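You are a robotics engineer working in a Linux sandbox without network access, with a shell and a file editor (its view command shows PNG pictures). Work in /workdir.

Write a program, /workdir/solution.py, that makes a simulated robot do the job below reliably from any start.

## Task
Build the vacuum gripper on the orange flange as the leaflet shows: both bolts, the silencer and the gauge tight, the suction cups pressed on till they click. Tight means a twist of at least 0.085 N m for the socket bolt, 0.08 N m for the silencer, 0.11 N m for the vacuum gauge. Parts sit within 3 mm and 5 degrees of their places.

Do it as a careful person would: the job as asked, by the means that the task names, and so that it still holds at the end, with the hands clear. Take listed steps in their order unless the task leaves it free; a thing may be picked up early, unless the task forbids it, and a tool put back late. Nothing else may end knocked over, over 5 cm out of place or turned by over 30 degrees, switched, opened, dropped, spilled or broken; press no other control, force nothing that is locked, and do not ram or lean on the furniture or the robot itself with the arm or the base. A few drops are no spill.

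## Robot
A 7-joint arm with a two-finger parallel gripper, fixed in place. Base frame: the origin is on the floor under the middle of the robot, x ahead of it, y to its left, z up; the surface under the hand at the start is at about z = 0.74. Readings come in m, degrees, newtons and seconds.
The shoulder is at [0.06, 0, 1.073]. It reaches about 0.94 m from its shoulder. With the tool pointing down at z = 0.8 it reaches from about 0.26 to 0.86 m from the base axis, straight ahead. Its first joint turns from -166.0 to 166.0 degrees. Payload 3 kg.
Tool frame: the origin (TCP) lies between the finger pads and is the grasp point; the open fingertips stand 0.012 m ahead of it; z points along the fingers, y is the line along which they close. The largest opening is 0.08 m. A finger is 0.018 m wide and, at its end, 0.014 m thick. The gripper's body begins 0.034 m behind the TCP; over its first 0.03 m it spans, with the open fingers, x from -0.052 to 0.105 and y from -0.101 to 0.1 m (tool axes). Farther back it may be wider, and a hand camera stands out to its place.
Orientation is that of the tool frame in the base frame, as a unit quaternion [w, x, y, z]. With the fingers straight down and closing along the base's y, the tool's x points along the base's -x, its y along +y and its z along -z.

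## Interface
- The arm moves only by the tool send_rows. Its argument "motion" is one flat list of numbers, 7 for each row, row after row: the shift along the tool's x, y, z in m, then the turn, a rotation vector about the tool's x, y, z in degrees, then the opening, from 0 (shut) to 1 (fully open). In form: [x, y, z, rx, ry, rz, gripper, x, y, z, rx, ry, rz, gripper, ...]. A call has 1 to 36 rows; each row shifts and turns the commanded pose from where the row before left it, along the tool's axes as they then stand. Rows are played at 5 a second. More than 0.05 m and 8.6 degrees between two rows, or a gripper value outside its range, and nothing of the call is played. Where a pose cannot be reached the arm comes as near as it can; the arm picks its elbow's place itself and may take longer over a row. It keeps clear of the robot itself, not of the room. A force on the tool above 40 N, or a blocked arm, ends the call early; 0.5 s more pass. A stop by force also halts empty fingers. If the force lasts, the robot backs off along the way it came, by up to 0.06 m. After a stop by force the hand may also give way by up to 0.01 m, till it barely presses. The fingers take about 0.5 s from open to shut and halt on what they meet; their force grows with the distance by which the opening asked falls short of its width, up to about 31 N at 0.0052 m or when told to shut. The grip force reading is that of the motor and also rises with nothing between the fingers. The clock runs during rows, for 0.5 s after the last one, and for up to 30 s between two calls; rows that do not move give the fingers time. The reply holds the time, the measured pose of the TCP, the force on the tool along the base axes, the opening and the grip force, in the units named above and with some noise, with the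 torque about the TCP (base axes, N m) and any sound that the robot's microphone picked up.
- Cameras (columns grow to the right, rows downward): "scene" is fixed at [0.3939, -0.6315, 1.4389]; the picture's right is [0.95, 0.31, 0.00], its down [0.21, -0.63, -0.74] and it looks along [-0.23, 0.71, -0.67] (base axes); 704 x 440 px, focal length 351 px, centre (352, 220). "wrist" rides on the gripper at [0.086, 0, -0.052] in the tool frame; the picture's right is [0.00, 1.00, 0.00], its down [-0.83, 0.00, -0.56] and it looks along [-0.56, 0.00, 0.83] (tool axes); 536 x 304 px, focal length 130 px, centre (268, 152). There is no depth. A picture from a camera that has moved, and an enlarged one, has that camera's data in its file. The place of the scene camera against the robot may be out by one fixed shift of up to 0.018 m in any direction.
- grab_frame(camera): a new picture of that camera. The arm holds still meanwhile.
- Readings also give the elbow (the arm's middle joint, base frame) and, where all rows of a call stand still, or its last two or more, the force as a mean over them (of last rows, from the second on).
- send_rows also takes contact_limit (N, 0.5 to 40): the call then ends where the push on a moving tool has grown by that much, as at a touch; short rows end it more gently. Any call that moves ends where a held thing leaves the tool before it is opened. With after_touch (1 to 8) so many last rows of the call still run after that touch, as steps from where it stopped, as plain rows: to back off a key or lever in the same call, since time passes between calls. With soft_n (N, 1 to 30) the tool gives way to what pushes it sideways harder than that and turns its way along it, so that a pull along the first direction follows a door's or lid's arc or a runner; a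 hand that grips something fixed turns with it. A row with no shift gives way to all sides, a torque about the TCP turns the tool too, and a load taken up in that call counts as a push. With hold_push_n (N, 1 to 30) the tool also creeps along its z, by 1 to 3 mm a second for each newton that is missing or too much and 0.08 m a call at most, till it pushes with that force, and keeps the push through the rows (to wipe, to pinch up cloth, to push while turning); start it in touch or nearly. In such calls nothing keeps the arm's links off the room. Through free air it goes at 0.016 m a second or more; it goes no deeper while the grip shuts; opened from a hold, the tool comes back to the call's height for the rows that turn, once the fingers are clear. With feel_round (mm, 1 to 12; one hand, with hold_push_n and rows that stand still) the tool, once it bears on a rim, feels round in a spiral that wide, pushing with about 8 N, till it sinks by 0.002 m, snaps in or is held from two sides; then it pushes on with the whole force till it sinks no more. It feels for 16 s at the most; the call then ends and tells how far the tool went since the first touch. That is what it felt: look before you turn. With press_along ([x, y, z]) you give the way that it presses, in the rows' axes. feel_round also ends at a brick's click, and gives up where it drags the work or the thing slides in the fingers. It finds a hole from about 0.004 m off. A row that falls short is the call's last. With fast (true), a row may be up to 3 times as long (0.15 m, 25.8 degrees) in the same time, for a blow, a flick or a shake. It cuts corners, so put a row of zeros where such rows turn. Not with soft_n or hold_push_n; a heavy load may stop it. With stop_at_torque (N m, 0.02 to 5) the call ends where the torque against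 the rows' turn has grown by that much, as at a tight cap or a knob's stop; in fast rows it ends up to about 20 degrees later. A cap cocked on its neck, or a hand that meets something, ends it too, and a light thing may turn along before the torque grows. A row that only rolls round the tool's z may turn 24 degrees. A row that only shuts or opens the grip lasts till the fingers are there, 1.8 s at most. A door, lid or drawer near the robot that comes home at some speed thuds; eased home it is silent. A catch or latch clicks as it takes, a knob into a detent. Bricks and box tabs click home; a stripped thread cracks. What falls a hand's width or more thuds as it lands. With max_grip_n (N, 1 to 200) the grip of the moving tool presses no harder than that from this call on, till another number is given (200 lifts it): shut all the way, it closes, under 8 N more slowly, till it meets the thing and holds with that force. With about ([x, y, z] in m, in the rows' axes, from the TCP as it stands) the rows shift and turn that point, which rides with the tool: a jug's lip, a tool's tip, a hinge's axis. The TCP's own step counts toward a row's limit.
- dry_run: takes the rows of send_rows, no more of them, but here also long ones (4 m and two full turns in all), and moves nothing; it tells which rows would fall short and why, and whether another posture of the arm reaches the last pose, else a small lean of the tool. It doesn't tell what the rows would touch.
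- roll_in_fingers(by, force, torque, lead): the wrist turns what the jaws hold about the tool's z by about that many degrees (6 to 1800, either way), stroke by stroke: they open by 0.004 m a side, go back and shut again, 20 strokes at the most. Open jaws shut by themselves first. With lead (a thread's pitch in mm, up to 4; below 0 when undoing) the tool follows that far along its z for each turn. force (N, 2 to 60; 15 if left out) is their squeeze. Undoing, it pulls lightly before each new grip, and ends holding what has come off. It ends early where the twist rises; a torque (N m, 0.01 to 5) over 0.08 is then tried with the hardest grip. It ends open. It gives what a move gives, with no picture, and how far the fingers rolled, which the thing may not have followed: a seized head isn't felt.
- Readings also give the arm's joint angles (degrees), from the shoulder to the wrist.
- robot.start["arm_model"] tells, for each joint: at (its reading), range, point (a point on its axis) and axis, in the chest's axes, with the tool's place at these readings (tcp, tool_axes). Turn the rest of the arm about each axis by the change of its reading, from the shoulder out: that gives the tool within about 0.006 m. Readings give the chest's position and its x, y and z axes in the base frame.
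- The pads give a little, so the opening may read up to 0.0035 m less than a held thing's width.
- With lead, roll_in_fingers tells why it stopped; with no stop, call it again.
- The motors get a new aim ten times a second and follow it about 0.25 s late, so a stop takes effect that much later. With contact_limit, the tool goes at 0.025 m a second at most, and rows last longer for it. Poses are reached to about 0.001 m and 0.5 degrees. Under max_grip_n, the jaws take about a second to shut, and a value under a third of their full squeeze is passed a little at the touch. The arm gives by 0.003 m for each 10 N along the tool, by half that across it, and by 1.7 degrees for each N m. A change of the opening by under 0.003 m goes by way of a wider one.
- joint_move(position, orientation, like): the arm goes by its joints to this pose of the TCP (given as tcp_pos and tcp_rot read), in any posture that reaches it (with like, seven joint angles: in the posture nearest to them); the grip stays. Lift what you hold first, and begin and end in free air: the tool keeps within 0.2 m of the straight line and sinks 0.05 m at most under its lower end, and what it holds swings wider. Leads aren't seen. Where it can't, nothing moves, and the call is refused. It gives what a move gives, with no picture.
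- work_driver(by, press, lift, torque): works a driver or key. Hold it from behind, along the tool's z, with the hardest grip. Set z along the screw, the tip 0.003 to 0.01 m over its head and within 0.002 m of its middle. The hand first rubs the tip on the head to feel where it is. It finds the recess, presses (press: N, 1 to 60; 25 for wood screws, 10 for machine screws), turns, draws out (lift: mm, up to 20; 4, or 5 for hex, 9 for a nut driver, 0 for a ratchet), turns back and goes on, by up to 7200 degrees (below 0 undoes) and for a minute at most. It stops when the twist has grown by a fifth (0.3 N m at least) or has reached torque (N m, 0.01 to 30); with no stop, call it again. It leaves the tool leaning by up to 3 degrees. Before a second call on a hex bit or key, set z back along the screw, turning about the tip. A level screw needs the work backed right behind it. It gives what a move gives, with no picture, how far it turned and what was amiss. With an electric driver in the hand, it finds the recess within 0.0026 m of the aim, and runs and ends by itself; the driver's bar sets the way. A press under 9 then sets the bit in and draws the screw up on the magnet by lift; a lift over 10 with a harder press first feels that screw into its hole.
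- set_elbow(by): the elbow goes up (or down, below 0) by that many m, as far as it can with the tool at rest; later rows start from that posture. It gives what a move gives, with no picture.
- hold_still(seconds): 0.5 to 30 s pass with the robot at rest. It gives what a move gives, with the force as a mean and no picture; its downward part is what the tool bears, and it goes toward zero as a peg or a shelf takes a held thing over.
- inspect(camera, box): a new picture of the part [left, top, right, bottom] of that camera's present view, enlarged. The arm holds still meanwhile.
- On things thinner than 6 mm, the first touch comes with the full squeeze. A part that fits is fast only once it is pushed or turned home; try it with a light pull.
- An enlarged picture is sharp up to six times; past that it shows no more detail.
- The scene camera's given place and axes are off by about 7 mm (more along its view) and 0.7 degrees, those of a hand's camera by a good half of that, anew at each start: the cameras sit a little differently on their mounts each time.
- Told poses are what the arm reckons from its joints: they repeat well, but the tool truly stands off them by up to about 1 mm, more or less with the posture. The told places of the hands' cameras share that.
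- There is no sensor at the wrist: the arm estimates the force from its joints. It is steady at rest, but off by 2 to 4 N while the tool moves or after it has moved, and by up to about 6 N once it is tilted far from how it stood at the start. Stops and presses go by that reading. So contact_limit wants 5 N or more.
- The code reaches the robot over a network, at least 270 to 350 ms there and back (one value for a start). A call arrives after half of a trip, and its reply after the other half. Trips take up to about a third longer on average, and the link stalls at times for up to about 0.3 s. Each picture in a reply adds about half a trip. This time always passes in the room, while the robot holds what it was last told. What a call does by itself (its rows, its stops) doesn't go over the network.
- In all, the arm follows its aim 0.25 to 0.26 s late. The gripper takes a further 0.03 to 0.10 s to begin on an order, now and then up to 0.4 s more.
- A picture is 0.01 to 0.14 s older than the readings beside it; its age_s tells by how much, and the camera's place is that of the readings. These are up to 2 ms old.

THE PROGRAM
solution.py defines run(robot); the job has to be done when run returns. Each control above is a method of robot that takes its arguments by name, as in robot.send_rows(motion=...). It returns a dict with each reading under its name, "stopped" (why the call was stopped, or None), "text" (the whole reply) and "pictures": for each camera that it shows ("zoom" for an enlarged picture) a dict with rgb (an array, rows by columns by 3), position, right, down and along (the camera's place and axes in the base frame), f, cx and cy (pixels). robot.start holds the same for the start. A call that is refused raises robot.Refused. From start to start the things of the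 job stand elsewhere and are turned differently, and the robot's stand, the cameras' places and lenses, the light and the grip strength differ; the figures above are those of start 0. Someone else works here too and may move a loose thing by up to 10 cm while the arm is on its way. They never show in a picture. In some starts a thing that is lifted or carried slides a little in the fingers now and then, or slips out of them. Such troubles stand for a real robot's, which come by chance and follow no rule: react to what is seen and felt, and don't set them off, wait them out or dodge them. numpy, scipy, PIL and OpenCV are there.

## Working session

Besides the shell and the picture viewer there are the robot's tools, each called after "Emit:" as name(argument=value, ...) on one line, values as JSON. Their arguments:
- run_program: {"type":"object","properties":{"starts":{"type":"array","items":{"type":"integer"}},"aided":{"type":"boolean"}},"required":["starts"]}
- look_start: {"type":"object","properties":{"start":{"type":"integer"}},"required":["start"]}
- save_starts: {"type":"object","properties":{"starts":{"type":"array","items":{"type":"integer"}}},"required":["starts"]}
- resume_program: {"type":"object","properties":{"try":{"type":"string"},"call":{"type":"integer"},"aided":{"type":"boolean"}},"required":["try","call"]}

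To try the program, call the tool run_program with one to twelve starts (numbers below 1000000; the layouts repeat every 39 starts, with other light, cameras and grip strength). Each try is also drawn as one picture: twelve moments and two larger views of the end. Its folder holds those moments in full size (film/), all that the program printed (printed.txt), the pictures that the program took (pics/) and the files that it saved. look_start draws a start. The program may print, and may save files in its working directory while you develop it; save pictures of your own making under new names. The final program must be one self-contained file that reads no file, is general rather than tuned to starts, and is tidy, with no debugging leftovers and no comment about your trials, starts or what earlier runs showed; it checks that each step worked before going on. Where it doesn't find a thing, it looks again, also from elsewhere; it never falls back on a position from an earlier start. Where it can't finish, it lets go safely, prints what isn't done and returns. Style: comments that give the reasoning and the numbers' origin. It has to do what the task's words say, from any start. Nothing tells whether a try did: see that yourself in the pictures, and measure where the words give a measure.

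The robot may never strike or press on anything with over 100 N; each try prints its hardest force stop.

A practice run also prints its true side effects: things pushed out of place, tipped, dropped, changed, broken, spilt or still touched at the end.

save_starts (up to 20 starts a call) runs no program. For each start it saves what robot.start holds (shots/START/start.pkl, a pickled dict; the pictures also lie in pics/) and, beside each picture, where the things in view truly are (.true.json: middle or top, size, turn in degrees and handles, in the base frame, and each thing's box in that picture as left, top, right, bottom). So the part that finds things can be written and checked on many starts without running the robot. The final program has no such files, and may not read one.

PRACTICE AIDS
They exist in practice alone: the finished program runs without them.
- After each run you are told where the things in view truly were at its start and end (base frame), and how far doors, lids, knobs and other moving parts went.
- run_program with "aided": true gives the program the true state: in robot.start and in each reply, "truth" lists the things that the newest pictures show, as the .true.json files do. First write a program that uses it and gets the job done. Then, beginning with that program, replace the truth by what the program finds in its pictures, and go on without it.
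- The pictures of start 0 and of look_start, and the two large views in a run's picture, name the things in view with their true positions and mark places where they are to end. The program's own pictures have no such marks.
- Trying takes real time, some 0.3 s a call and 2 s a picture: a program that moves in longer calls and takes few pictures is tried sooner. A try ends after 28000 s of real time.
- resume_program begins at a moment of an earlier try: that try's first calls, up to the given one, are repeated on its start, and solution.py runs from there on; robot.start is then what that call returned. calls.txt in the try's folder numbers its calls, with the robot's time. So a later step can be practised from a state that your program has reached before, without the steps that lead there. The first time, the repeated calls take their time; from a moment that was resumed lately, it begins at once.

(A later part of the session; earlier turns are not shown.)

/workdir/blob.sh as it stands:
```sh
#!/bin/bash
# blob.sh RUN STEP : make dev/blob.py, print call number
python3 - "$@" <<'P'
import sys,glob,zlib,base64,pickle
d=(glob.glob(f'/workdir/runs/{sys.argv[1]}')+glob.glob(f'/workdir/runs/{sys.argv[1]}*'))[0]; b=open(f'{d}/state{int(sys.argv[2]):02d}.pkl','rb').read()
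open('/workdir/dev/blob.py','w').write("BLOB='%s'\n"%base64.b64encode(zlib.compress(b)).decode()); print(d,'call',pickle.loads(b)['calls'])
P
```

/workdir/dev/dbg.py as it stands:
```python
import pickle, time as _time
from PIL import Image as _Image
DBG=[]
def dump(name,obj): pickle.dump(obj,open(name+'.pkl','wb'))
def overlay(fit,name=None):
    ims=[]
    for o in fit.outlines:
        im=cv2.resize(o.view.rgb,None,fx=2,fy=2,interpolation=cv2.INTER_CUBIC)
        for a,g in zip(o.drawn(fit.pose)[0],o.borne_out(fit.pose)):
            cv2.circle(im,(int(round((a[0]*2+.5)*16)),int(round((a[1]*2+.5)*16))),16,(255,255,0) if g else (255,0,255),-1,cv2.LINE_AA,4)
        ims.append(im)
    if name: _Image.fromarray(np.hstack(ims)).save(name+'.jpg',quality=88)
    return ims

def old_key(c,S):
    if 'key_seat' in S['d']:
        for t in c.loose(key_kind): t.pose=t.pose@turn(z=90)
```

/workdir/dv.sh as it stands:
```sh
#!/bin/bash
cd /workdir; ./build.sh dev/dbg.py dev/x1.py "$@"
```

```bash
cd /workdir && sed -n 135,460p src/80_hand.py
```

```text
            yield group([Grasp(kind.middle[2], width, 5, play=7, rough=True) for width in widths], all_round, lean)

    def ways_to_slide(self, thing):
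        """Groups of grasps for sliding: the key by its handle, the board by an inner peg, the plate by a stem."""
        if thing.kind is key_kind:
            ways = [(Grasp(HANDLE_LEVEL, width, 0, play=24, rough=True), azimuth(thing.pose[:, 0]) + yaw)
                    for width, yaw in ((18, 0), (18, 180), (56, 90), (56, -90))]
        elif thing.kind is board_kind:
            ways = [(Grasp(14, 6, 8, rough=True, at=(x, 0)), yaw) for x in (23, -23) for yaw in range(0, 360, 10)]
        else:
            stem = min(STEM_PLACES, key=lambda stem: np.linalg.norm(place(thing.pose, (*stem, 0)) - self.arm.shoulder))
            ways = [(Grasp(31, 10, 4, rough=True, at=stem), yaw) for yaw in range(0, 360, 10)]
        return [[(grasp, yaw, lean) for grasp, yaw in ways] for lean in LEANS]

    def plan_grasp(self, thing, things=None, most_lean=90, suits=lambda grip: True, ways=None):
        """(grasp, yaw, lean) with room for the hand, a view of the thing and a grip that `suits`, or None."""
        things = [other for other in (self.others() if things is None else things) if other is not thing
                  and (other.kind is leaflet_kind or np.linalg.norm(other.middle - thing.middle) < 400)]
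        points = np.concatenate([thing.skin] + [other.skin for other in things])
        screens = [other.body for other in things if other.kind is not leaflet_kind]
        # Things are placed to about 1 mm, so that is the least gap allowed, and a wider one is sought first.
        for least in (2.5, 1.0):
            for plans in ways or self.ways_in(thing):
                rated = []
                for grasp, yaw, lean in plans:
                    pose, tool = gripping(thing, grasp, yaw, lean)
                    if abs(lean) > most_lean or not suits(invert(tool) @ pose):
                        continue
                    room = self.room(tool, grasp.opening, points)
                    # Nothing but the gripped place may meet the shutting fingers; the key gives way to them.
                    if room > least and (thing.kind is key_kind or self.room(tool, grasp.width + 2, thing.skin) > 0.5):
                        cost = self.strain(tool) + grasp.depth / 4 - min(room, 4.5) + grasp.width / 10
                        rated.append((cost, len(rated), tool, (grasp, yaw, lean)))
                for _, _, tool, plan in sorted(rated):
                    hover = backed(tool, 60)
                    eye = (hover @ self.camera.mount)[:3, 3]
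                    if (all(self.room(raised(hover, by), plan[0].opening, points) > 3 for by in (20, 45))
                            and self.reachable(tool, points) and self.reachable(raised(hover, 30), points)
                            and in_sight(thing.skin[::5], eye, screens).mean() > 0.6):
                        return plan
        return None

    def fit_resting(self, thing, pose, views):
        """A resting thing may differ from its guess by a shift, and by turns about the bench's axes."""
        level = invert(pose) @ shift(*place(pose, thing.kind.middle))
        turns = thing.kind.spin or thing.kind is disc_kind or lies(pose)
        slant = 3 * (lies(pose) or thing.kind is key_kind)
        spread = 2, 2, 1, slant, slant, 3 * bool(turns)
        return Fit(thing.kind.shape, pose, views, spread, self.near(thing), about=level)

    def first_look(self, thing):
        """Find the thing in a close-up; it may turn out to rest otherwise than it seemed from afar."""
        kind, near = thing.kind, self.near(thing)
        view = self.look_at(thing.body)
        poses = [thing.pose, search(kind.shape, thing.pose, [view], 5, near)]
        if kind.spin:
            slant = 3 * (kind is key_kind)  # it leans in its hole
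            poses.append(hunt(kind.shape, thing.pose, [view], (1.5, 1.5, 0, slant, slant, 8), others=near))
        if kind is disc_kind:
            # Its four holes differ only in size, so each of four ways round is tried.
            pose = best_of(DISC, spun(poses[1], 45, 1.5), [view])
            poses = [pose @ turn(z=angle) for angle in (0, 90, 180, 270)]
        foot = shift(*thing.middle[:2], thing.skin[:, 2].min()) @ turn(z=azimuth(thing.pose[:, 2]) - 90)
        for rest in filter(lies, kind.rests) if lies(thing.pose) else ():
            guesses = [pose @ rest for spot in spun(foot, 16, 4) for pose in shifted(spot, 4, 0.8)]
            poses.append(best_of(kind.shape, guesses, [view], near))
        fit = max((self.fit_resting(thing, pose, [view]) for pose in poses), key=lambda fit: fit.support)
        if kind.marks is not None:
            # The marked end shows some three times as much pattern as the other.
            other = fit.pose @ shift(z=kind.shape.length) @ turn(x=180)
            odds = 1.6 if tilt_of(fit.pose) < 20 else 1.0
            if pattern(kind.marks, other, view, near) > odds * pattern(kind.marks, fit.pose, view, near):
                fit = self.fit_resting(thing, other, [view])
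        if fit.support < 0.45:
            raise Trouble(f"the {kind.name} is not where it was seen")
        thing.pose = fit.pose
        return view

    def close_on(self, thing, plan):
        """Grip a thing as planned; nothing is gripped if a close look calls for another plan."""
        arm, kind, guess = self.arm, thing.kind, thing.pose
        grasp, yaw, lean = plan
        standing_key = is_standing_key(thing)
        axis = 0 if standing_key else 2

        def gripped():
            # Where the thing's heading matters, the hand follows what the close-ups make of it.
            swing = azimuth(thing.pose[:, axis]) - azimuth(guess[:, axis]) if standing_key or lies(guess) else 0
            return gripping(thing, grasp, yaw + swing, lean)

        def look_again():
            views.append(self.look_at(thing.body))
            fit = self.fit_resting(thing, thing.pose, views)
            if fit.last_support < 0.25:
                raise Trouble(f"the {kind.name} is no longer where it was seen")
            thing.pose = fit.pose

        arm.opening = grasp.opening
        self.travel(backed(gripped()[1], 60))
        self.check_bench()
        views = [self.first_look(thing)]
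        # Each degree that the hand leans with the key moves the wrist by 4 mm, which may take it out of reach.
        if thing.pose[:3, 2] @ guess[:3, 2] < np.cos(np.radians(2 if standing_key else 8)):
            return
        # A second look on the way down gives the height as well.
        arm.go(backed(gripped()[1], 22), speed=80)
        look_again()
        _, tool = gripped()
        arm.home_in(tool, -tool[:3, 2], within=0.6)
        look_again()
        grip = invert(views[-1].tool) @ gripped()[0]
        grip[1, 3] -= place(grip, (*grasp.at, grasp.level))[1]  # the fingers centre it
        arm.jaws(0, 200)
        self.held, self.grip, self.first_grip, self.grasp, self.lean = thing, grip, grip, grasp, lean
        thing.perched = False

    def pick(self, thing, plan):
        """Grip a thing, lift it and see that it has come along."""
        self.close_on(thing, plan)
        if self.held:
            self.withdraw(35)
            self.check_grip()

    def in_the_way(self, movers, step, beyond=0.0):
        """What the movers would come within 5 mm of, once they are `beyond` the first mm of a step."""
        parts = span(beyond / np.linalg.norm(step), 1, 0.1)
        swept = cKDTree(np.concatenate([thing.skin + part * step for thing in movers for part in parts]))
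        return [other for other in self.others(*movers)
                if swept.query(other.skin, distance_upper_bound=5)[0].min() < 5]

    def plan_slide(self, thing, foot, step):
        """A grasp by which a thing can be slid by `step`, together with the `foot` that it stands on; or None."""
        farther = max(thing, Thing(thing.kind, shift(*step) @ thing.pose), key=self.distance)
        plan = self.plan_grasp(farther, self.others(thing, foot), ways=self.ways_to_slide(thing))
        points = self.obstacles(thing, foot)
        if plan:
            grasp, yaw, lean = plan
            tool = grasp.tool(thing.pose, yaw, lean)
            if all(self.room(shift(*part * step) @ tool, grasp.opening, points) > 2 for part in span(0, 1, 0.25)):
                return plan
        return None

    def slide(self, thing, plan, step):
        """Slide a thing over the bench, and see where it has come to."""
        self.close_on(thing, plan)
        if self.held:
            try:
                self.arm.go(shift(*step) @ self.arm.aim, speed=20)
            finally:
                self.let_go()
            self.withdraw(50)
            self.survey()

    def withdraw(self, by):
        """Leave straight up if there is room, else the way the fingers point."""
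        arm, points = self.arm, self.obstacles()
        ways = [[raised(arm.aim, part) for part in span(4, by, 10)],
                [backed(raised(arm.aim, 4), part) for part in span(0, by, 10)]]
        rooms = [min(self.room(tool, arm.width, points) for tool in way) for way in ways]
        way = ways[0] if self.held and rooms[0] > min(2.0, rooms[1] - 0.5) else ways[1]
        arm.go(way[0], way[-1], speed=50)

    def check_grip(self):
        """Find the held thing in the fingers again; it may have slid or be gone."""
        arm, kind = self.arm, self.held.kind
        # The thinnest grasp is 5 mm wide, and the pads give by up to 3.5.
        if arm.width < 3 or (abs(arm.width - self.grasp.width) > 5 and not self.grasp.rough):
            raise Trouble(f"the {kind.name} is not in the fingers as it should be")
        if self.grasp.rough:
            return
        view = self.look_at((kind.shape, arm.pose @ self.grip))
        view.screens += [other.body for other in self.others() if other.kind in (plate_kind, key_kind) or other.mounted
                         if np.linalg.norm(other.middle - arm.pose[:3, 3]) < 170]
        spin = 3 * bool(kind.spin or kind is disc_kind)
        about = invert(self.first_grip)
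        # One picture tells little along its line of sight, so the fit keeps to where the thing was taken.
        fit = Fit(kind.shape, view.tool @ self.first_grip, [view], (0.3, 1, 0.7, 1, 2, spin), about=about)
        # Where the outline fits less well than usual, it is sought farther off, and then farther still.
        for wide, enough in ((1, 0.82), (3, 0.6)):
            if fit.support < enough:
                # Between flat pads a thing can shift in their plane, swing about the closing line and roll.
                spread = 2 * wide, 0.3, 3 * wide, 0.5, 6 * wide, 2 * spin
                slid = hunt(kind.shape, view.tool @ self.grip, [view], spread, invert(self.grip))
                other = Fit(kind.shape, slid, [view], (1, 0.5, 1, 1, 2, spin), about=invert(slid) @ view.tool)
                if other.support > fit.support + 0.1:
                    fit, self.first_grip = other, invert(view.tool) @ other.pose
        if fit.support < 0.35:
            raise Trouble(f"the {kind.name} does not show in the fingers as it should")
        self.grip = invert(view.tool) @ fit.pose

    # -- putting down

    def plan_placing(self, thing, grip, pose, yaws):
        """[yaw] at which the hand has the most room to bring a thing down to `pose` and open, or []."""
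        points, opening = self.obstacles(thing), GRASPS[thing.kind].opening - 2
        points = points[np.linalg.norm(points - pose[:3, 3], axis=1) < 350]
        rated = []
        for yaw in yaws:
            tool = holding(grip, pose, yaw)
            room = min(self.room(raised(tool, by), opening, points) for by in (0, 12, 30))
            if room > 1.0:
                rated.append((self.strain(tool) - min(room, 6), len(rated), tool, yaw))
        for _, _, tool, yaw in sorted(rated):
            if self.can_set_down(tool, points, 100):
                return [yaw]
        return []

    def bring(self, base, seat, entry, yaw):
        """Bring the held part to 3 mm over the place where it meets `base`, `entry` above its `seat` there.

        Part and base are measured by the same camera in the same posture, so the errors of both cancel.
        Returns the tool's pose with the part at its seat.
        """
        arm, lean = self.arm, upright_lean(self.grip)

        def tool(height):
            return raised(holding(self.grip, base.pose @ seat, yaw), height)

        def watch():
            # The room for the hand was reckoned for the lean that it had at first.
            self.check_grip()
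            if abs(upright_lean(self.grip) - lean) > 10:
                raise Trouble(f"the {self.held.kind.name} has swung in the fingers")

        self.travel(tool(entry + 55))
        views = []
        for height in (55, 14):
            if views:
                arm.go(tool(entry + height), speed=60)
            watch()
            views.append(self.look_at(base.body))
            views[-1].screens.append((self.held.kind.shape, views[-1].tool @ self.grip))
            pose = base.pose if base.mounted else search(base.kind.shape, base.pose, views, 5)
            spread = 1, 1, 0.5 * len(views), 0, 0, 0.3 if base.mounted else 2
            fit = Fit(base.kind.shape, pose, views, spread, self.near(base))
            if fit.support > 0.35:
                base.pose = fit.pose
            elif not base.mounted:
                raise Trouble(f"the {base.kind.name} does not show where it should")
        # A last look tells whether the part still sits in the fingers as it did when the hand was aimed.
        for _ in range(4):
            aimed = self.grip
            arm.home_in(tool(entry + 3), UP, aimed[:3, 3])
            watch()
            far, angle = gap(aimed, self.grip)
            if far < 0.8 and angle < 1.5:
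                break
            arm.go(tool(entry + 10), speed=30)
        self.grip = aimed
        return tool(0)

    def let_go(self, opening=None):
        """Open the fingers, and return the thing that they held."""
        arm, thing = self.arm, self.held
        thing.pose = arm.pose @ self.grip
        # The arm gives 0.3 mm a newton; unless that is eased off, the hand lurches on as it opens.
        pressing = min(arm.pose[2, 3] - arm.aim[2, 3], 0.3 * (arm.force[2] - 4))
        if pressing > 0.5:
            arm.play([raised(arm.aim, pressing)])
        arm.jaws(opening or self.grasp.opening - 2)
        self.held = None
        return thing

    def free_spots(self, radius):
        """Places on the bare bench for a thing of this radius, the roomiest in easy reach first."""
        inside = ndimage.binary_erosion(self.search.area, iterations=10 + int(radius / 3))
        spots = self.search.ground[::6, ::6][inside[::6, ::6]]
        # The plate's place over the flange counts as taken from the start.
        taken = np.r_[self.obstacles(), place(self.flange.pose, plate_kind.skin)][:, :2]
        room = cKDTree(taken).query(spots[:, :2])[0] - radius
        out = np.linalg.norm((spots - self.arm.shoulder)[:, :2], axis=1)
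        away = np.linalg.norm(spots - self.arm.pose[:3, 3], axis=1)
        merit = np.minimum(room, 110) - np.abs(out - 540) / 4 - away / 20
        # From 350 to 770 mm out the hand can point down, and lean a good way to either side.
        usable = (room > 8) & (out > 350) & (out < 770)
        return spots[usable][np.argsort(-merit[usable])]

    def can_right(self, kind, pose):
        """Whether a part let go at this slant can be taken so as to stand it up, even if it rolls a little."""
        def stands(grip):
            return can_stand(kind, grip) and self.room(shift(z=BENCH) @ invert(grip), 30, np.zeros((0, 3))) > 1

        rest = min(filter(lies, kind.rests), key=lambda rest: abs(tilt_of(rest) - tilt_of(pose)))
        spot = shift(*place(pose, kind.middle)[:2], BENCH) @ turn(z=azimuth(pose[:, 2]) - 90)
        rolled = spot @ shift(y=8), spot @ shift(x=10) @ turn(z=12), spot @ shift(x=-10) @ turn(z=-12)
        return all(self.plan_grasp(Thing(kind, spot @ rest), suits=stands) for spot in rolled)

    def plan_parking(self, opening):
        """The tool's pose for setting the held thing down, as near to upright as the hand can lean."""
        kind, points = self.held.kind, self.obstacles()
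        skin, upright = place(self.grip, kind.skin), upright_lean(self.grip)
        spots = self.free_spots(max(np.linalg.norm(kind.skin[:, :2], axis=1).max(), kind.middle[2]))[:400:4]
        # A part let go at up to 105 degrees is well past tipping over, and comes to lie on its side.
        tilts = [0, *map(tilt_of, filter(lies, kind.rests)), *(92, 100, 105) * (kind in FOOT_GRASPS)]
        leans = [upright - np.sign(upright) * tilt for tilt in tilts if not self.grasp.rough] + [self.lean]
        # A place where a lying part can be righted with the next grasp is sought first.
        for choosy, lean in itertools.product((True, False), leans):
            for spot in spots if -LEAN_LIMIT < lean < STEEP[0] + 1 else ():
                for swing in (0, 180, 30, -30, 150, -150, 60, -60, 90, -90, 120, -120):
                    tool = hand_pose((0, 0, 0), azimuth(self.arm.shoulder - spot) + swing, lean)
                    foot, lying = place(tool, skin), lies(tool @ self.grip)
                    tool = shift(*(spot - [*foot[:, :2].mean(0), foot[:, 2].min() - 1.5 * lying])) @ tool
                    if (all(self.room(raised(tool, by), opening, points) > 1 for by in (0, 25))
                            and self.can_set_down(tool, points, 70)
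                            and not (choosy and lying and not self.can_right(kind, tool @ self.grip))):
                        return tool
        raise Trouble(f"there is no place to put the {kind.name} down")

    def put_down(self):
        """Set the held thing on a free place."""
        arm, rough = self.arm, self.grasp.rough
        opening = max(self.grasp.opening, GRASPS[self.held.kind].opening)
        tool = self.plan_parking(opening)
        self.travel(raised(tool, 40))
        self.check_bench()
        arm.go(raised(tool, 8), speed=50)
        arm.lower(raised(tool, -1), 10, speed=8)
        thing = self.let_go(opening)
        self.withdraw(50)
        # Only a part that was set down upright is sure to be where it was let go.
        if rough or tilt_of(thing.pose) > 5:
            self.survey()
```

```bash
cd /workdir && ./blob.sh 050_start122 11 && ./dv.sh dev/blob.py && grep -n "^BLOB" solution.py | cut -c1-40
```

```text
/workdir/runs/050_start122 call 400
2394:BLOB='eJztm3lUE9cex4MQEUEUKyjUp9EqW
```

Emit:
resume_program(try="runs/050_start122", call=400)

```text
start 122: the program ran to its end; ended at 1390 s after 251 calls; force stops 0; side effects: none; picture: runs/052_start122/film.png
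truly, at the start (base frame, m): adapter disc middle [0.001, 0.597, 0.747], turned 80.0 degrees; gripper plate middle [-0.115, 0.601, 0.764], turned 86.0 degrees; ejector cartridge middle [0.223, 0.662, 0.758], turned -48.0 degrees; silencer middle [0.174, 0.566, 0.753], turned -3.0 degrees; vacuum gauge middle [0.032, 0.765, 0.753], turned 114.0 degrees; suction cup middle [0.182, 0.667, 0.761], turned 176.0 degrees; suction cup middle [0.027, 0.654, 0.753], turned -77.0 degrees; suction cup middle [0.088, 0.722, 0.753], turned -155.0 degrees; suction cup middle [0.144, 0.5, 0.753], turned -46.0 degrees
truly, at the end (base frame, m): gripper plate middle [0.135, 0.635, 0.827], turned 0.0 degrees; socket bolt middle [0.116, 0.635, 0.801], turned 11.0 degrees; socket bolt middle [0.154, 0.635, 0.801], turned -111.0 degrees; silencer middle [0.135, 0.635, 0.837], turned 38.0 degrees; vacuum gauge middle [0.18, 0.635, 0.85], turned -155.0 degrees; suction cup middle [0.065, 0.663, 0.857], turned -138.0 degrees; suction cup middle [0.065, 0.607, 0.857], turned -174.0 degrees; suction cup middle [0.205, 0.663, 0.857], turned -174.0 degrees; suction cup middle [0.205, 0.607, 0.857], turned -47.0 degrees; gauge stand middle [0.01, 0.71, 0.745], turned 0.0 degrees; hex key middle [0.372, 0.68, 0.793], turned -34.0 degrees; peg board middle [0.335, 0.58, 0.747], turned 0.0 degrees; leaflet middle [0.091, 0.928, 0.873], turned 4.0 degrees; drilled block middle [0.332, 0.708, 0.751], turned -34.0 degrees
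the vacuum gauge: the vacuum gauge is no longer where it was seen
The gripper is built.
```

```bash
cd /workdir && sed -n 1,75p runs/052_start122/log.txt | cut -c1-200
```

```text
==== 11 the vacuum gauge t=960 call=402 [ 80.  27.   3. 106.  -2.  47. -25.]
> pick vacuum gauge t=960 call=402 [ 32. 765. 754.] tilt 0 yaw -48 lean 0 depth 7
 o1 fit_resting GAUGE 0.90 [-0.4  0.1  1.1  0.   0.   0. ]
 o2 fit_resting GAUGE 0.91 [ 0.6 -0.5  1.   0.   0.   0. ]
 o3 fit_resting GAUGE 0.43 [ 0.1 -0.1  0.2  0.   0.   0. ]
!! TROUBLE the vacuum gauge is no longer where it was seen ['fetch', 'pick', 'close_on', 'look_again']
> recover  t=966 call=407
> survey t=972
     drilled block [333. 709. 751.] tilt 0 0.00
     hex key [372. 681. 793.] tilt 2 0.00
     peg board [336. 581. 748.] tilt 0 0.00
     gauge stand [ 10. 710. 745.] tilt 0 0.00
     suction cup [ 88. 723. 753.] tilt 0 0.00
     suction cup [145. 501. 753.] tilt 0 0.00
     suction cup [ 22. 504. 753.] tilt 0 0.00
     suction cup [-261.  506.  753.] tilt 79 0.00
     vacuum gauge [-61. 769. 754.] tilt 180 0.00
> pick vacuum gauge t=992 call=433 [-61. 769. 754.] tilt 180 yaw 29 lean 56 depth 9
 o5 fit_resting GAUGE 0.69 [0.2 0.4 0.3 0.  0.  0. ]
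 o6 fit_resting GAUGE 0.69 [-0.1  0.   0.3  0.   0.   0. ]
 o7 fit_resting GAUGE 0.73 [-0.1 -0.2  0.4  0.   0.   0. ]
  home_in [-0.56  0.16 -0.88] 4.9s
 o8 fit_resting GAUGE 0.74 [ 0.  0. -0.  0.  0.  0.]
 o9 check_grip GAUGE 0.80 [-0.2 -0.1  0.4  0.6 -1.1  0. ]
 o10 check_grip GAUGE 0.72 [ 0.3 -0.1  1.  -0.1  0.  -0.1]
> put_down  t=1018 call=445
  t=1032.0 send_rows {'contact_limit': 10} 
     tcp_pos: [-0.1395, 0.619, 0.7607]; wrist_force: [-1.0, -0.5, 1.2]; moment: [-0.15, -0.1, 0.15]; width: 0.0115; grasp_force: 35.7
> let_go  t=1032 call=449
> survey t=1036
     drilled block [332. 709. 751.] tilt 0 0.00
     hex key [372. 681. 793.] tilt 3 0.00
     peg board [335. 581. 748.] tilt 0 0.00
     gauge stand [ 10. 710. 745.] tilt 0 0.00
     suction cup [ 22. 504. 753.] tilt 0 0.00
     suction cup [ 88. 723. 753.] tilt 0 0.00
     suction cup [144. 501. 753.] tilt 0 0.00
     suction cup [-261.  506.  753.] tilt 79 0.00
     vacuum gauge [-157.  612.  755.] tilt 90 0.00
> pick vacuum gauge t=1053 call=471 [-157.  612.  755.] tilt 90 yaw 18 lean 56 depth 7
 o12 fit_resting GAUGE 0.92 [-0.1  1.1 -0.1 -0.1  0.4  0.8]
 o13 fit_resting GAUGE 0.91 [-0.1  0.1 -0.1 -0.1  0.4  0.8]
 o14 fit_resting GAUGE 0.92 [-0.1  0.3 -0.1 -0.1  0.4  0.8]
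 o15 fit_resting GAUGE 0.42 [-0.7 -0.3 -0.3 -0.5  0.9 -0.2]
 o16 fit_resting GAUGE 0.89 [ 0.4  0.2 -0.9  0.1  0.   0. ]
  home_in [ 0.02  0.22 -0.35] 4.8s
 o17 fit_resting GAUGE 0.86 [ 0.  -0.  -0.1 -0.3 -0.  -0. ]
 o18 check_grip GAUGE 0.88 [ 0.1 -0.2  0.2 -0.1  0.1 -0. ]
> bring gripper plate t=1080 call=483
 o19 check_grip GAUGE 0.78 [ 0.3  0.1 -0.1  0.1 -0.2  0.1]
 o20 check_grip GAUGE 0.65 [-0.4 -0.4  0.  -1.   0.4  0.2]
 o21 bring PLATE 0.82 [-0.3 -0.4  0.4  0.   0.  -0.1]
 o22 check_grip GAUGE 0.73 [ 0.  -0.1 -0.2 -0.1  0.   0. ]
 o23 check_grip GAUGE 0.87 [ 0.1  0.1 -0.2 -0.5  0.3  0. ]
 o24 bring PLATE 0.81 [0.1 0.  0.1 0.  0.  0. ]
  home_in [0.01 0.09 0.07] 5.4s
 o25 check_grip GAUGE 0.83 [ 0.1  0.   0.   0.1 -0.  -0. ]
  t=1096.9 send_rows {'contact_limit': 8} 
     tcp_pos: [0.1826, 0.6394, 0.8646]; wrist_force: [0.4, 3.1, 6.0]; moment: [-0.22, -0.04, 0.15]; width: 0.0276; grasp_force: 35.9
> let_go  t=1097 call=494
 o26 height_over PLATE 0.80 [-0.4  0.2 -0.1  0.   0.  -0. ]
 o27 height_over GAUGE 0.86 [ 0.   0.  -0.2 -0.2  0.2  0. ]
 o28 height_over GAUGE 0.85 [ 0.   0.  -0.1 -0.2  0.2 -0. ]
  height vacuum gauge 35.19 want 35.2
  home_in [-0.23  0.13 -0.54] 6.8s
  t=1178.7 roll_in_fingers {'by': 1440, 'force': 15, 'torque': 0.21000000000000002, 'lead': 1.0} 
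     tcp_pos: [0.1799, 0.6355, 0.8642]; wrist_force: [0.2, 0.8, 1.1]; mean force: [0.59, 0.82, 1.48]; moment: [-0.09, 0.09, 0.05]; width: 0.0439; grasp_force: 0.0; fingers rolled: 1070.0; strokes: 7
  home_in [0.27 0.13 0.41] 3.9s
  t=1203.4 roll_in_fingers {'by': 1440, 'force': 15, 'torque': 0.21000000000000002, 'lead': 1.0} STOP:the twist at the wrist rose to the torque asked for
     tcp_pos: [0.1797, 0.6353, 0.8659]; wrist_force: [-0.3, -1.1, 1.4]; mean force: [-0.17, -0.94, 1.14]; moment: [-0.01, -0.1, 0.07]; width: 0.0439; grasp_force: 0.0; fingers rolled: 17.0; strokes: 2
  home_in [ 0.07  0.33 -0.39] 1.7s
  twist borne 0.25 9s
 o29 height_over PLATE 0.81 [ 0.2  0.2 -0.5  0.   0.  -0.1]
 o30 height_over GAUGE 0.91 [-0.1 -0.2  0.6  0.3 -0.1  0. ]
 o31 height_over GAUGE 0.91 [-0.1 -0.2  0.7  0.3 -0.1  0. ]
```

```bash
cd /workdir && cat src/70_cell.py
```

```text
# ---------------------------------------------------------------- knowing the bench and moving over it

POST_BEARING = 140  # of the upright post on the back left corner of the robot's base, as the scene camera shows it


class Cell:
    """The arm, its camera and what is known of the things on the bench."""

    def __init__(self, robot):
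        self.arm = Arm(robot)
        self.camera = HandCamera(self.arm)
        self.things = []
        self.flange = self.bench = self.cloth = self.search = None
        # The thing in the fingers, its pose in the tool's frame (now and at first), and how it was taken.
        self.held = self.grip = self.first_grip = self.grasp = self.lean = None

    def loose(self, kind):
        return [thing for thing in self.things if thing.kind is kind and not thing.mounted]

    def holds(self, kind):
        return self.held is not None and self.held.kind is kind

    def others(self, *but):
        """All things but these and the held one."""
        return [thing for thing in self.things if thing is not self.held and thing not in but]

    def distance(self, thing):
        return np.linalg.norm((thing.middle - self.arm.shoulder)[:2])

    def obstacles(self, *but):
        return np.concatenate([np.zeros((0, 3))] + [thing.skin for thing in self.others(*but)])

    # -- clearance

    def room(self, tool, opening, points, load=False):
        """The least gap between `points` or the bench and a hand that comes in along its own axis."""
        slabs = np.array(finger_slabs(opening) + HAND_SLABS, float)
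        if load:
            skin = place(self.grip, self.held.kind.skin)
            slabs = np.r_[slabs, [[skin.min(0), skin.max(0)]]]
        lowest = (tool[2, 3] + (slabs * tool[2, :3]).min(1).sum(1)).min() - BENCH
        local = place(invert(tool), points)
        local = local[(np.abs(local[:, :2]) < 150).all(1) & (local[:, 2] < slabs[:, 1, 2].max() + 30)]
        slabs[:, 0, 2] = -1000
        outside = np.maximum(np.maximum(slabs[:, :1] - local, local - slabs[:, 1:]), 0)
        return min(np.sqrt((outside ** 2).sum(2).min(initial=900)), 3 * lowest)

    def reachable(self, tool, points):
        """Whether the arm gets there with its wrist, some 65 mm in radius, clear of everything."""
        posture = self.arm.posture(tool)
        if posture is None:
            return False
        wrist = posture[1][5]
        return wrist[2] > BENCH + 100 and np.linalg.norm(points - wrist, axis=1).min() > 90

    def can_set_down(self, tool, points, rise):
        """Whether the arm can come down to a pose from `rise` above it, and then draw back along the fingers."""
        return all(self.reachable(pose, points) for pose in (tool, raised(tool, rise), backed(tool, 55)))

    def within_reach(self, tool, radius):
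        """The same pose, drawn in to at most `radius` from the shoulder."""
        out = (tool[:3, 3] - self.arm.shoulder) * [1, 1, 0]
        return shift(*(out * min(0.0, radius / np.linalg.norm(out) - 1))) @ tool

    def route(self, start, goal):
        """Stops on the way up, across and down to the goal, no higher than is needed to pass over everything."""
        arm, points = self.arm, self.obstacles()

        def room(tool):
            return self.room(tool, max(arm.width, arm.opening), points, self.held is not None)

        def clear(stops, least):
            return all(room(tool) > least for a, b in zip(stops, stops[1:])
                       for tool in arm.between(a, b, lambda far, angle: 1 + int(max(far / 10, angle / 5))))

        def climb(tool, height):
            # The hand crosses upright and short of full stretch, where it is free to turn.
            top = self.within_reach(hand_pose((*tool[:2, 3], height), yaw_of(tool)), 740)
            firsts = [raised(tool, np.clip(height - tool[2, 3], 0, rise)) for rise in (30, 0, 60, 100)]
            firsts += [backed(tool, 50)] * int(height - tool[2, 3] > 50)
            # An arm near full stretch cannot rise straight up, so it goes as little of that way as it may.
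            for first in sorted(firsts, key=lambda first: 0 if arm.posture(first) else 1 + gap(tool, first)[0]):
                if clear([tool, first, top], min(room(tool) - 1, 5)):
                    return [tool, first, top]
            return None

        for height in max(start[2, 3], goal[2, 3]) + np.arange(0, 300, 15):
            up, down = climb(start, height), climb(goal, height)
            if up and down and clear([up[-1], down[-1]], 14):
                stops = up + down[::-1]
                return [stop for before, stop in zip(stops, stops[1:]) if max(gap(before, stop)) > 0.01]
        raise Trouble("there is no clear way for the hand")

    def travel(self, goal):
        self.arm.go(*self.route(self.arm.aim, goal) or [goal], speed=200)

    def untwist(self, most=70):
        """Near its own shoulder the arm can wind up between its first and third joints; this unwinds it."""
        arm = self.arm
        if abs(arm.reply["joint angles"][2]) > most:
            # In a move by its joints the hand may sink by 50 mm, and the leaflet stands 265 mm tall.
            arm.play(arm.line(raised(arm.aim, BENCH + 340 + 100 * bool(self.held) - arm.aim[2, 3]), 150))
            tool = self.within_reach(hand_pose(arm.aim[:3, 3], azimuth(arm.shoulder - arm.aim[:3, 3])), 650)
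            x, y, z, w = Rotation.from_matrix(tool[:3, :3]).as_quat().tolist()
            like = [arm.bearing(tool), 20.0, 0.0, 90.0, 0.0, 70.0, 0.0]
            arm.leave_to("joint_move", position=(tool[:3, 3] / 1000).tolist(), orientation=[w, x, y, z],
                         like=[float(angle) for angle in like])

    def leave_post(self):
        """An arm that begins behind the post on its base swings back, folds in and comes round on the inside."""
        arm = self.arm
        if wrap(arm.bearing(arm.aim), -90) > POST_BEARING - 45 and arm.meets_itself(arm.swung(arm.aim, 45)):
            # The post stands 280 mm from the shoulder. Folded in, the hand turns its slim back to it and passes.
            back, front = POST_BEARING + 38, POST_BEARING - 60
            for bearing, out, over in ((POST_BEARING + 5, 460, 20), (back, 460, 20), (back, 300, 250), (back, 100, 340),
                                       (POST_BEARING, 100, 340), (front + 30, 100, 340), (front, 100, 340),
                                       (front, 300, 250), (front, 500, 20)):
                arm.go(arm.swung(hand_pose(arm.shoulder + [out, 0, over], 180), bearing), speed=200)

    # -- looking

    def paint(self, view):
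        """Sort a picture's pixels into paints, leaving out the fingers and what they hold."""
        sort_paints(view, self.cloth)
        tool = self.camera.tool_at(view)
        wipe(view, Shape(slabs=finger_slabs(self.arm.width)), tool)
        if self.held:
            wipe(view, self.held.kind.shape, tool @ self.grip)
        return view

    def look_at(self, *bodies):
        """A close-up of (shape, pose) bodies; it knows what the hand hides in it."""
        points = np.concatenate([place(pose, shape.skin(8)) for shape, pose in bodies])
        margin = dots((-6, 6), (-6, 6), (-6, 6))
        view = self.camera.close_up((points[:, None] + margin).reshape(-1, 3))
        view.tool = self.camera.tool_at(view)
        view.screens = [(hand_shape(self.arm.width), view.tool)]
        return view

    def check_bench(self):
        """See that the loose things near the hand are still there: none may show bare bench instead."""
        view = self.paint(self.camera.whole())
        for thing in self.others():
            if not thing.mounted and np.linalg.norm((thing.middle - self.arm.pose[:3, 3])[:2]) < 200:
                seen = paints_at(view, place(thing.pose, thing.kind.patches[0][1]))
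                if (seen & CLOTH > 0).mean() > 0.85:
                    raise Trouble(f"the {thing.kind.name} has been moved")

    def look_for_flange(self):
        """About where the flange is; if it does not show from here, the arm rises and swings round to look."""
        arm = self.arm
        lookout = self.within_reach(hand_pose((*arm.aim[:2, 3], BENCH + 330), yaw_of(arm.aim)), 550)
        for swing in (None, 0, 30, 60, 30, 0, -30, -60):
            if swing is not None:
                arm.go(arm.swung(lookout, min(arm.bearing(lookout) + swing, POST_BEARING - 30)))
            score, spot = spot_flange(self.camera.whole())
            if score > 0.02:  # the flange scores 0.03 to 0.13, other orange things under 0.01
                return np.array([*spot[:2], FLANGE_TOP])
        raise Trouble("the orange flange is not to be seen")

    def find_flange(self):
        """Find the flange, and calibrate the hand camera on it."""
        arm, camera = self.arm, self.camera
        self.leave_post()
        spot = self.look_for_flange()
        facing = azimuth(spot - arm.shoulder) + 180
        over = self.within_reach(hand_pose(spot + 200 * UP, facing) @ shift(x=20), 740)
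        arm.go(over, speed=200)
        # The plans reckon with the elbow up, and the arm may have begun with it swung aside.
        with contextlib.suppress(arm.robot.Refused):
            self.untwist(20)
        arm.go(over, speed=200)
        view = camera.close_up(spot + dots((-90, 90), (-90, 90), (-40, 0)))
        pose = search(FLANGE_FACE, shift(*spot), [view], 55)
        pose = best_of(FLANGE, spun(pose @ turn(z=facing + 90), 90, 1.5), [view], blur=0.8)
        pose = Fit(FLANGE, pose, [view], (3, 3, 5, 0, 0, 3)).pose
        pose = raised(pose, FLANGE_TOP - pose[2, 3])
        # Four quarter turns of the wrist show the camera's shift; two looks from farther back show its tilt.
        views = []
        for swing, back, up in ((90, 0, 95), (0, 0, 95), (0, 70, 110), (-90, 70, 95), (-90, 0, 95), (-180, 0, 95)):
            arm.go(self.within_reach(hand_pose(pose[:3, 3] + up * UP, facing - swing) @ shift(x=-back), 775), speed=200)
            views.append(camera.close_up(place(pose, dots((-55, 55), (-45, 45), (-42, 0)))))
        # The flange is screwed down square to the bench, so its pose serves as the bench's frame too.
        camera.correction, self.bench = calibrate(views, pose)
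        for view in views:
            view.pose = view.told @ camera.correction
        # Its two ways round differ only in which dowel is the thick one.
        pose = max((self.bench, self.bench @ turn(z=180)), key=lambda pose: Fit(
            DOWELS, pose, views, (0.1, 0.1, 1, 0, 0, 0.1), [(FLANGE_FACE, pose)], (0.6, 0.4)).support)
        self.flange = Thing(flange_kind, pose, mounted=True)
        self.things = [self.flange]

    def survey(self, thorough=False):
        """Look over the bench from 280 mm up and find all that is not yet built in.

        Four places along the bench show all of it. Six more are tried if a thing is missing, or to be `thorough`.
        """
        known = [thing for thing in self.things if thing.mounted or thing.perched]
        wanted = [(kind, count - sum(thing.kind is kind for thing in known + [self.held] if thing))
                  for kind, count in INVENTORY]
        views = []
        for places in (((-170, -30), (40, -30), (250, -30), (0, 110)),
                       ((-230, 90), (-330, -130), (-60, -170), (190, -170), (400, -130), (260, 90))):
            for x, y in places:
                tool = hand_pose(place(self.bench, (x, y, 230)), azimuth(self.bench[:, 0]) - 90)
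                tool = self.within_reach(tool, 740)
                if self.arm.posture(tool):
                    self.travel(tool)
                    views.append(self.camera.mosaic())
                    self.untwist()
            if self.cloth is None:
                # Most of the bench round the flange is bare, so the median there is the bench's own tint.
                ground = grid(span(-200, 300, 10), span(-200, 150, 10), [-50])[:, :, 0]
                pixels = views[1].project(place(self.bench, ground))
                self.cloth = np.median(views[1].sample(tints(views[1]), pixels)[views[1].shows(pixels)], 0)
            self.search = Search([self.paint(view) for view in views], self.bench, known)
            if not any(thing.kind is leaflet_kind for thing in known):
                # The leaflet leans back somewhere behind the flange; it is only needed as an obstacle.
                pose, _ = sweep(leaflet_kind, turn(x=-34), self.bench @ shift(0, 220, -50), views, 100, 60)
                self.search.add(Thing(leaflet_kind, pose, mounted=True))
            missing = thorough
            for kind, count in wanted:
                if count and self.search.find(kind, count) < count:
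                    missing = True
                elif kind is block_kind:
                    missing |= not self.search.find_key(self.search.things[-1], self.holds(key_kind))
            self.things = self.search.things + [self.held] * bool(self.held)
            if not missing:
                break
```

```bash
cd /workdir && rm -rf /tmp/src_052 && cp -r src /tmp/src_052 && cat build.sh && ./build.sh && wc solution.py && python3 -m py_compile solution.py && awk 'length>120' solution.py | wc -l && grep -n -i "open(\|pickle\|print(\|BLOB\|truth\|debug\|start [0-9]\|trial\|earlier run\|TODO\|imwrite\|import " solution.py && md5sum solution.py && python3 - <<'P'
import ast,re
src=open('/workdir/solution.py').read()
tree=ast.parse(src)
names=[n.name for n in ast.walk(tree) if isinstance(n,(ast.FunctionDef,ast.ClassDef))]
for n in tree.body:
    if isinstance(n,ast.Assign):
        for t in n.targets:
            names+=[x.id for x in ast.walk(t) if isinstance(x,ast.Name)]
print([n for n in set(names) if len(re.findall(r'\b'+n+r'\b',src))<2])
P
```

```text
#!/bin/bash
cd /workdir; cat src/*.py "$@" > solution.py; python3 -m py_compile solution.py
  2246  14930 117829 solution.py
0
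12:import contextlib
13:import itertools
15:import cv2
16:import numpy as np
17:from scipy import ndimage
18:from scipy.spatial import cKDTree
19:from scipy.spatial.transform import Rotation
2222:                print(f"{name}: {trouble}")
2232:                print(f"letting go: {trouble}")
2242:        print("Not done: " + ", ".join(name for name, _, _ in steps) if steps else "The gripper is built.")
5cfaa9f9b91da600a3673f38a4ba8f98  solution.py
['run']
```

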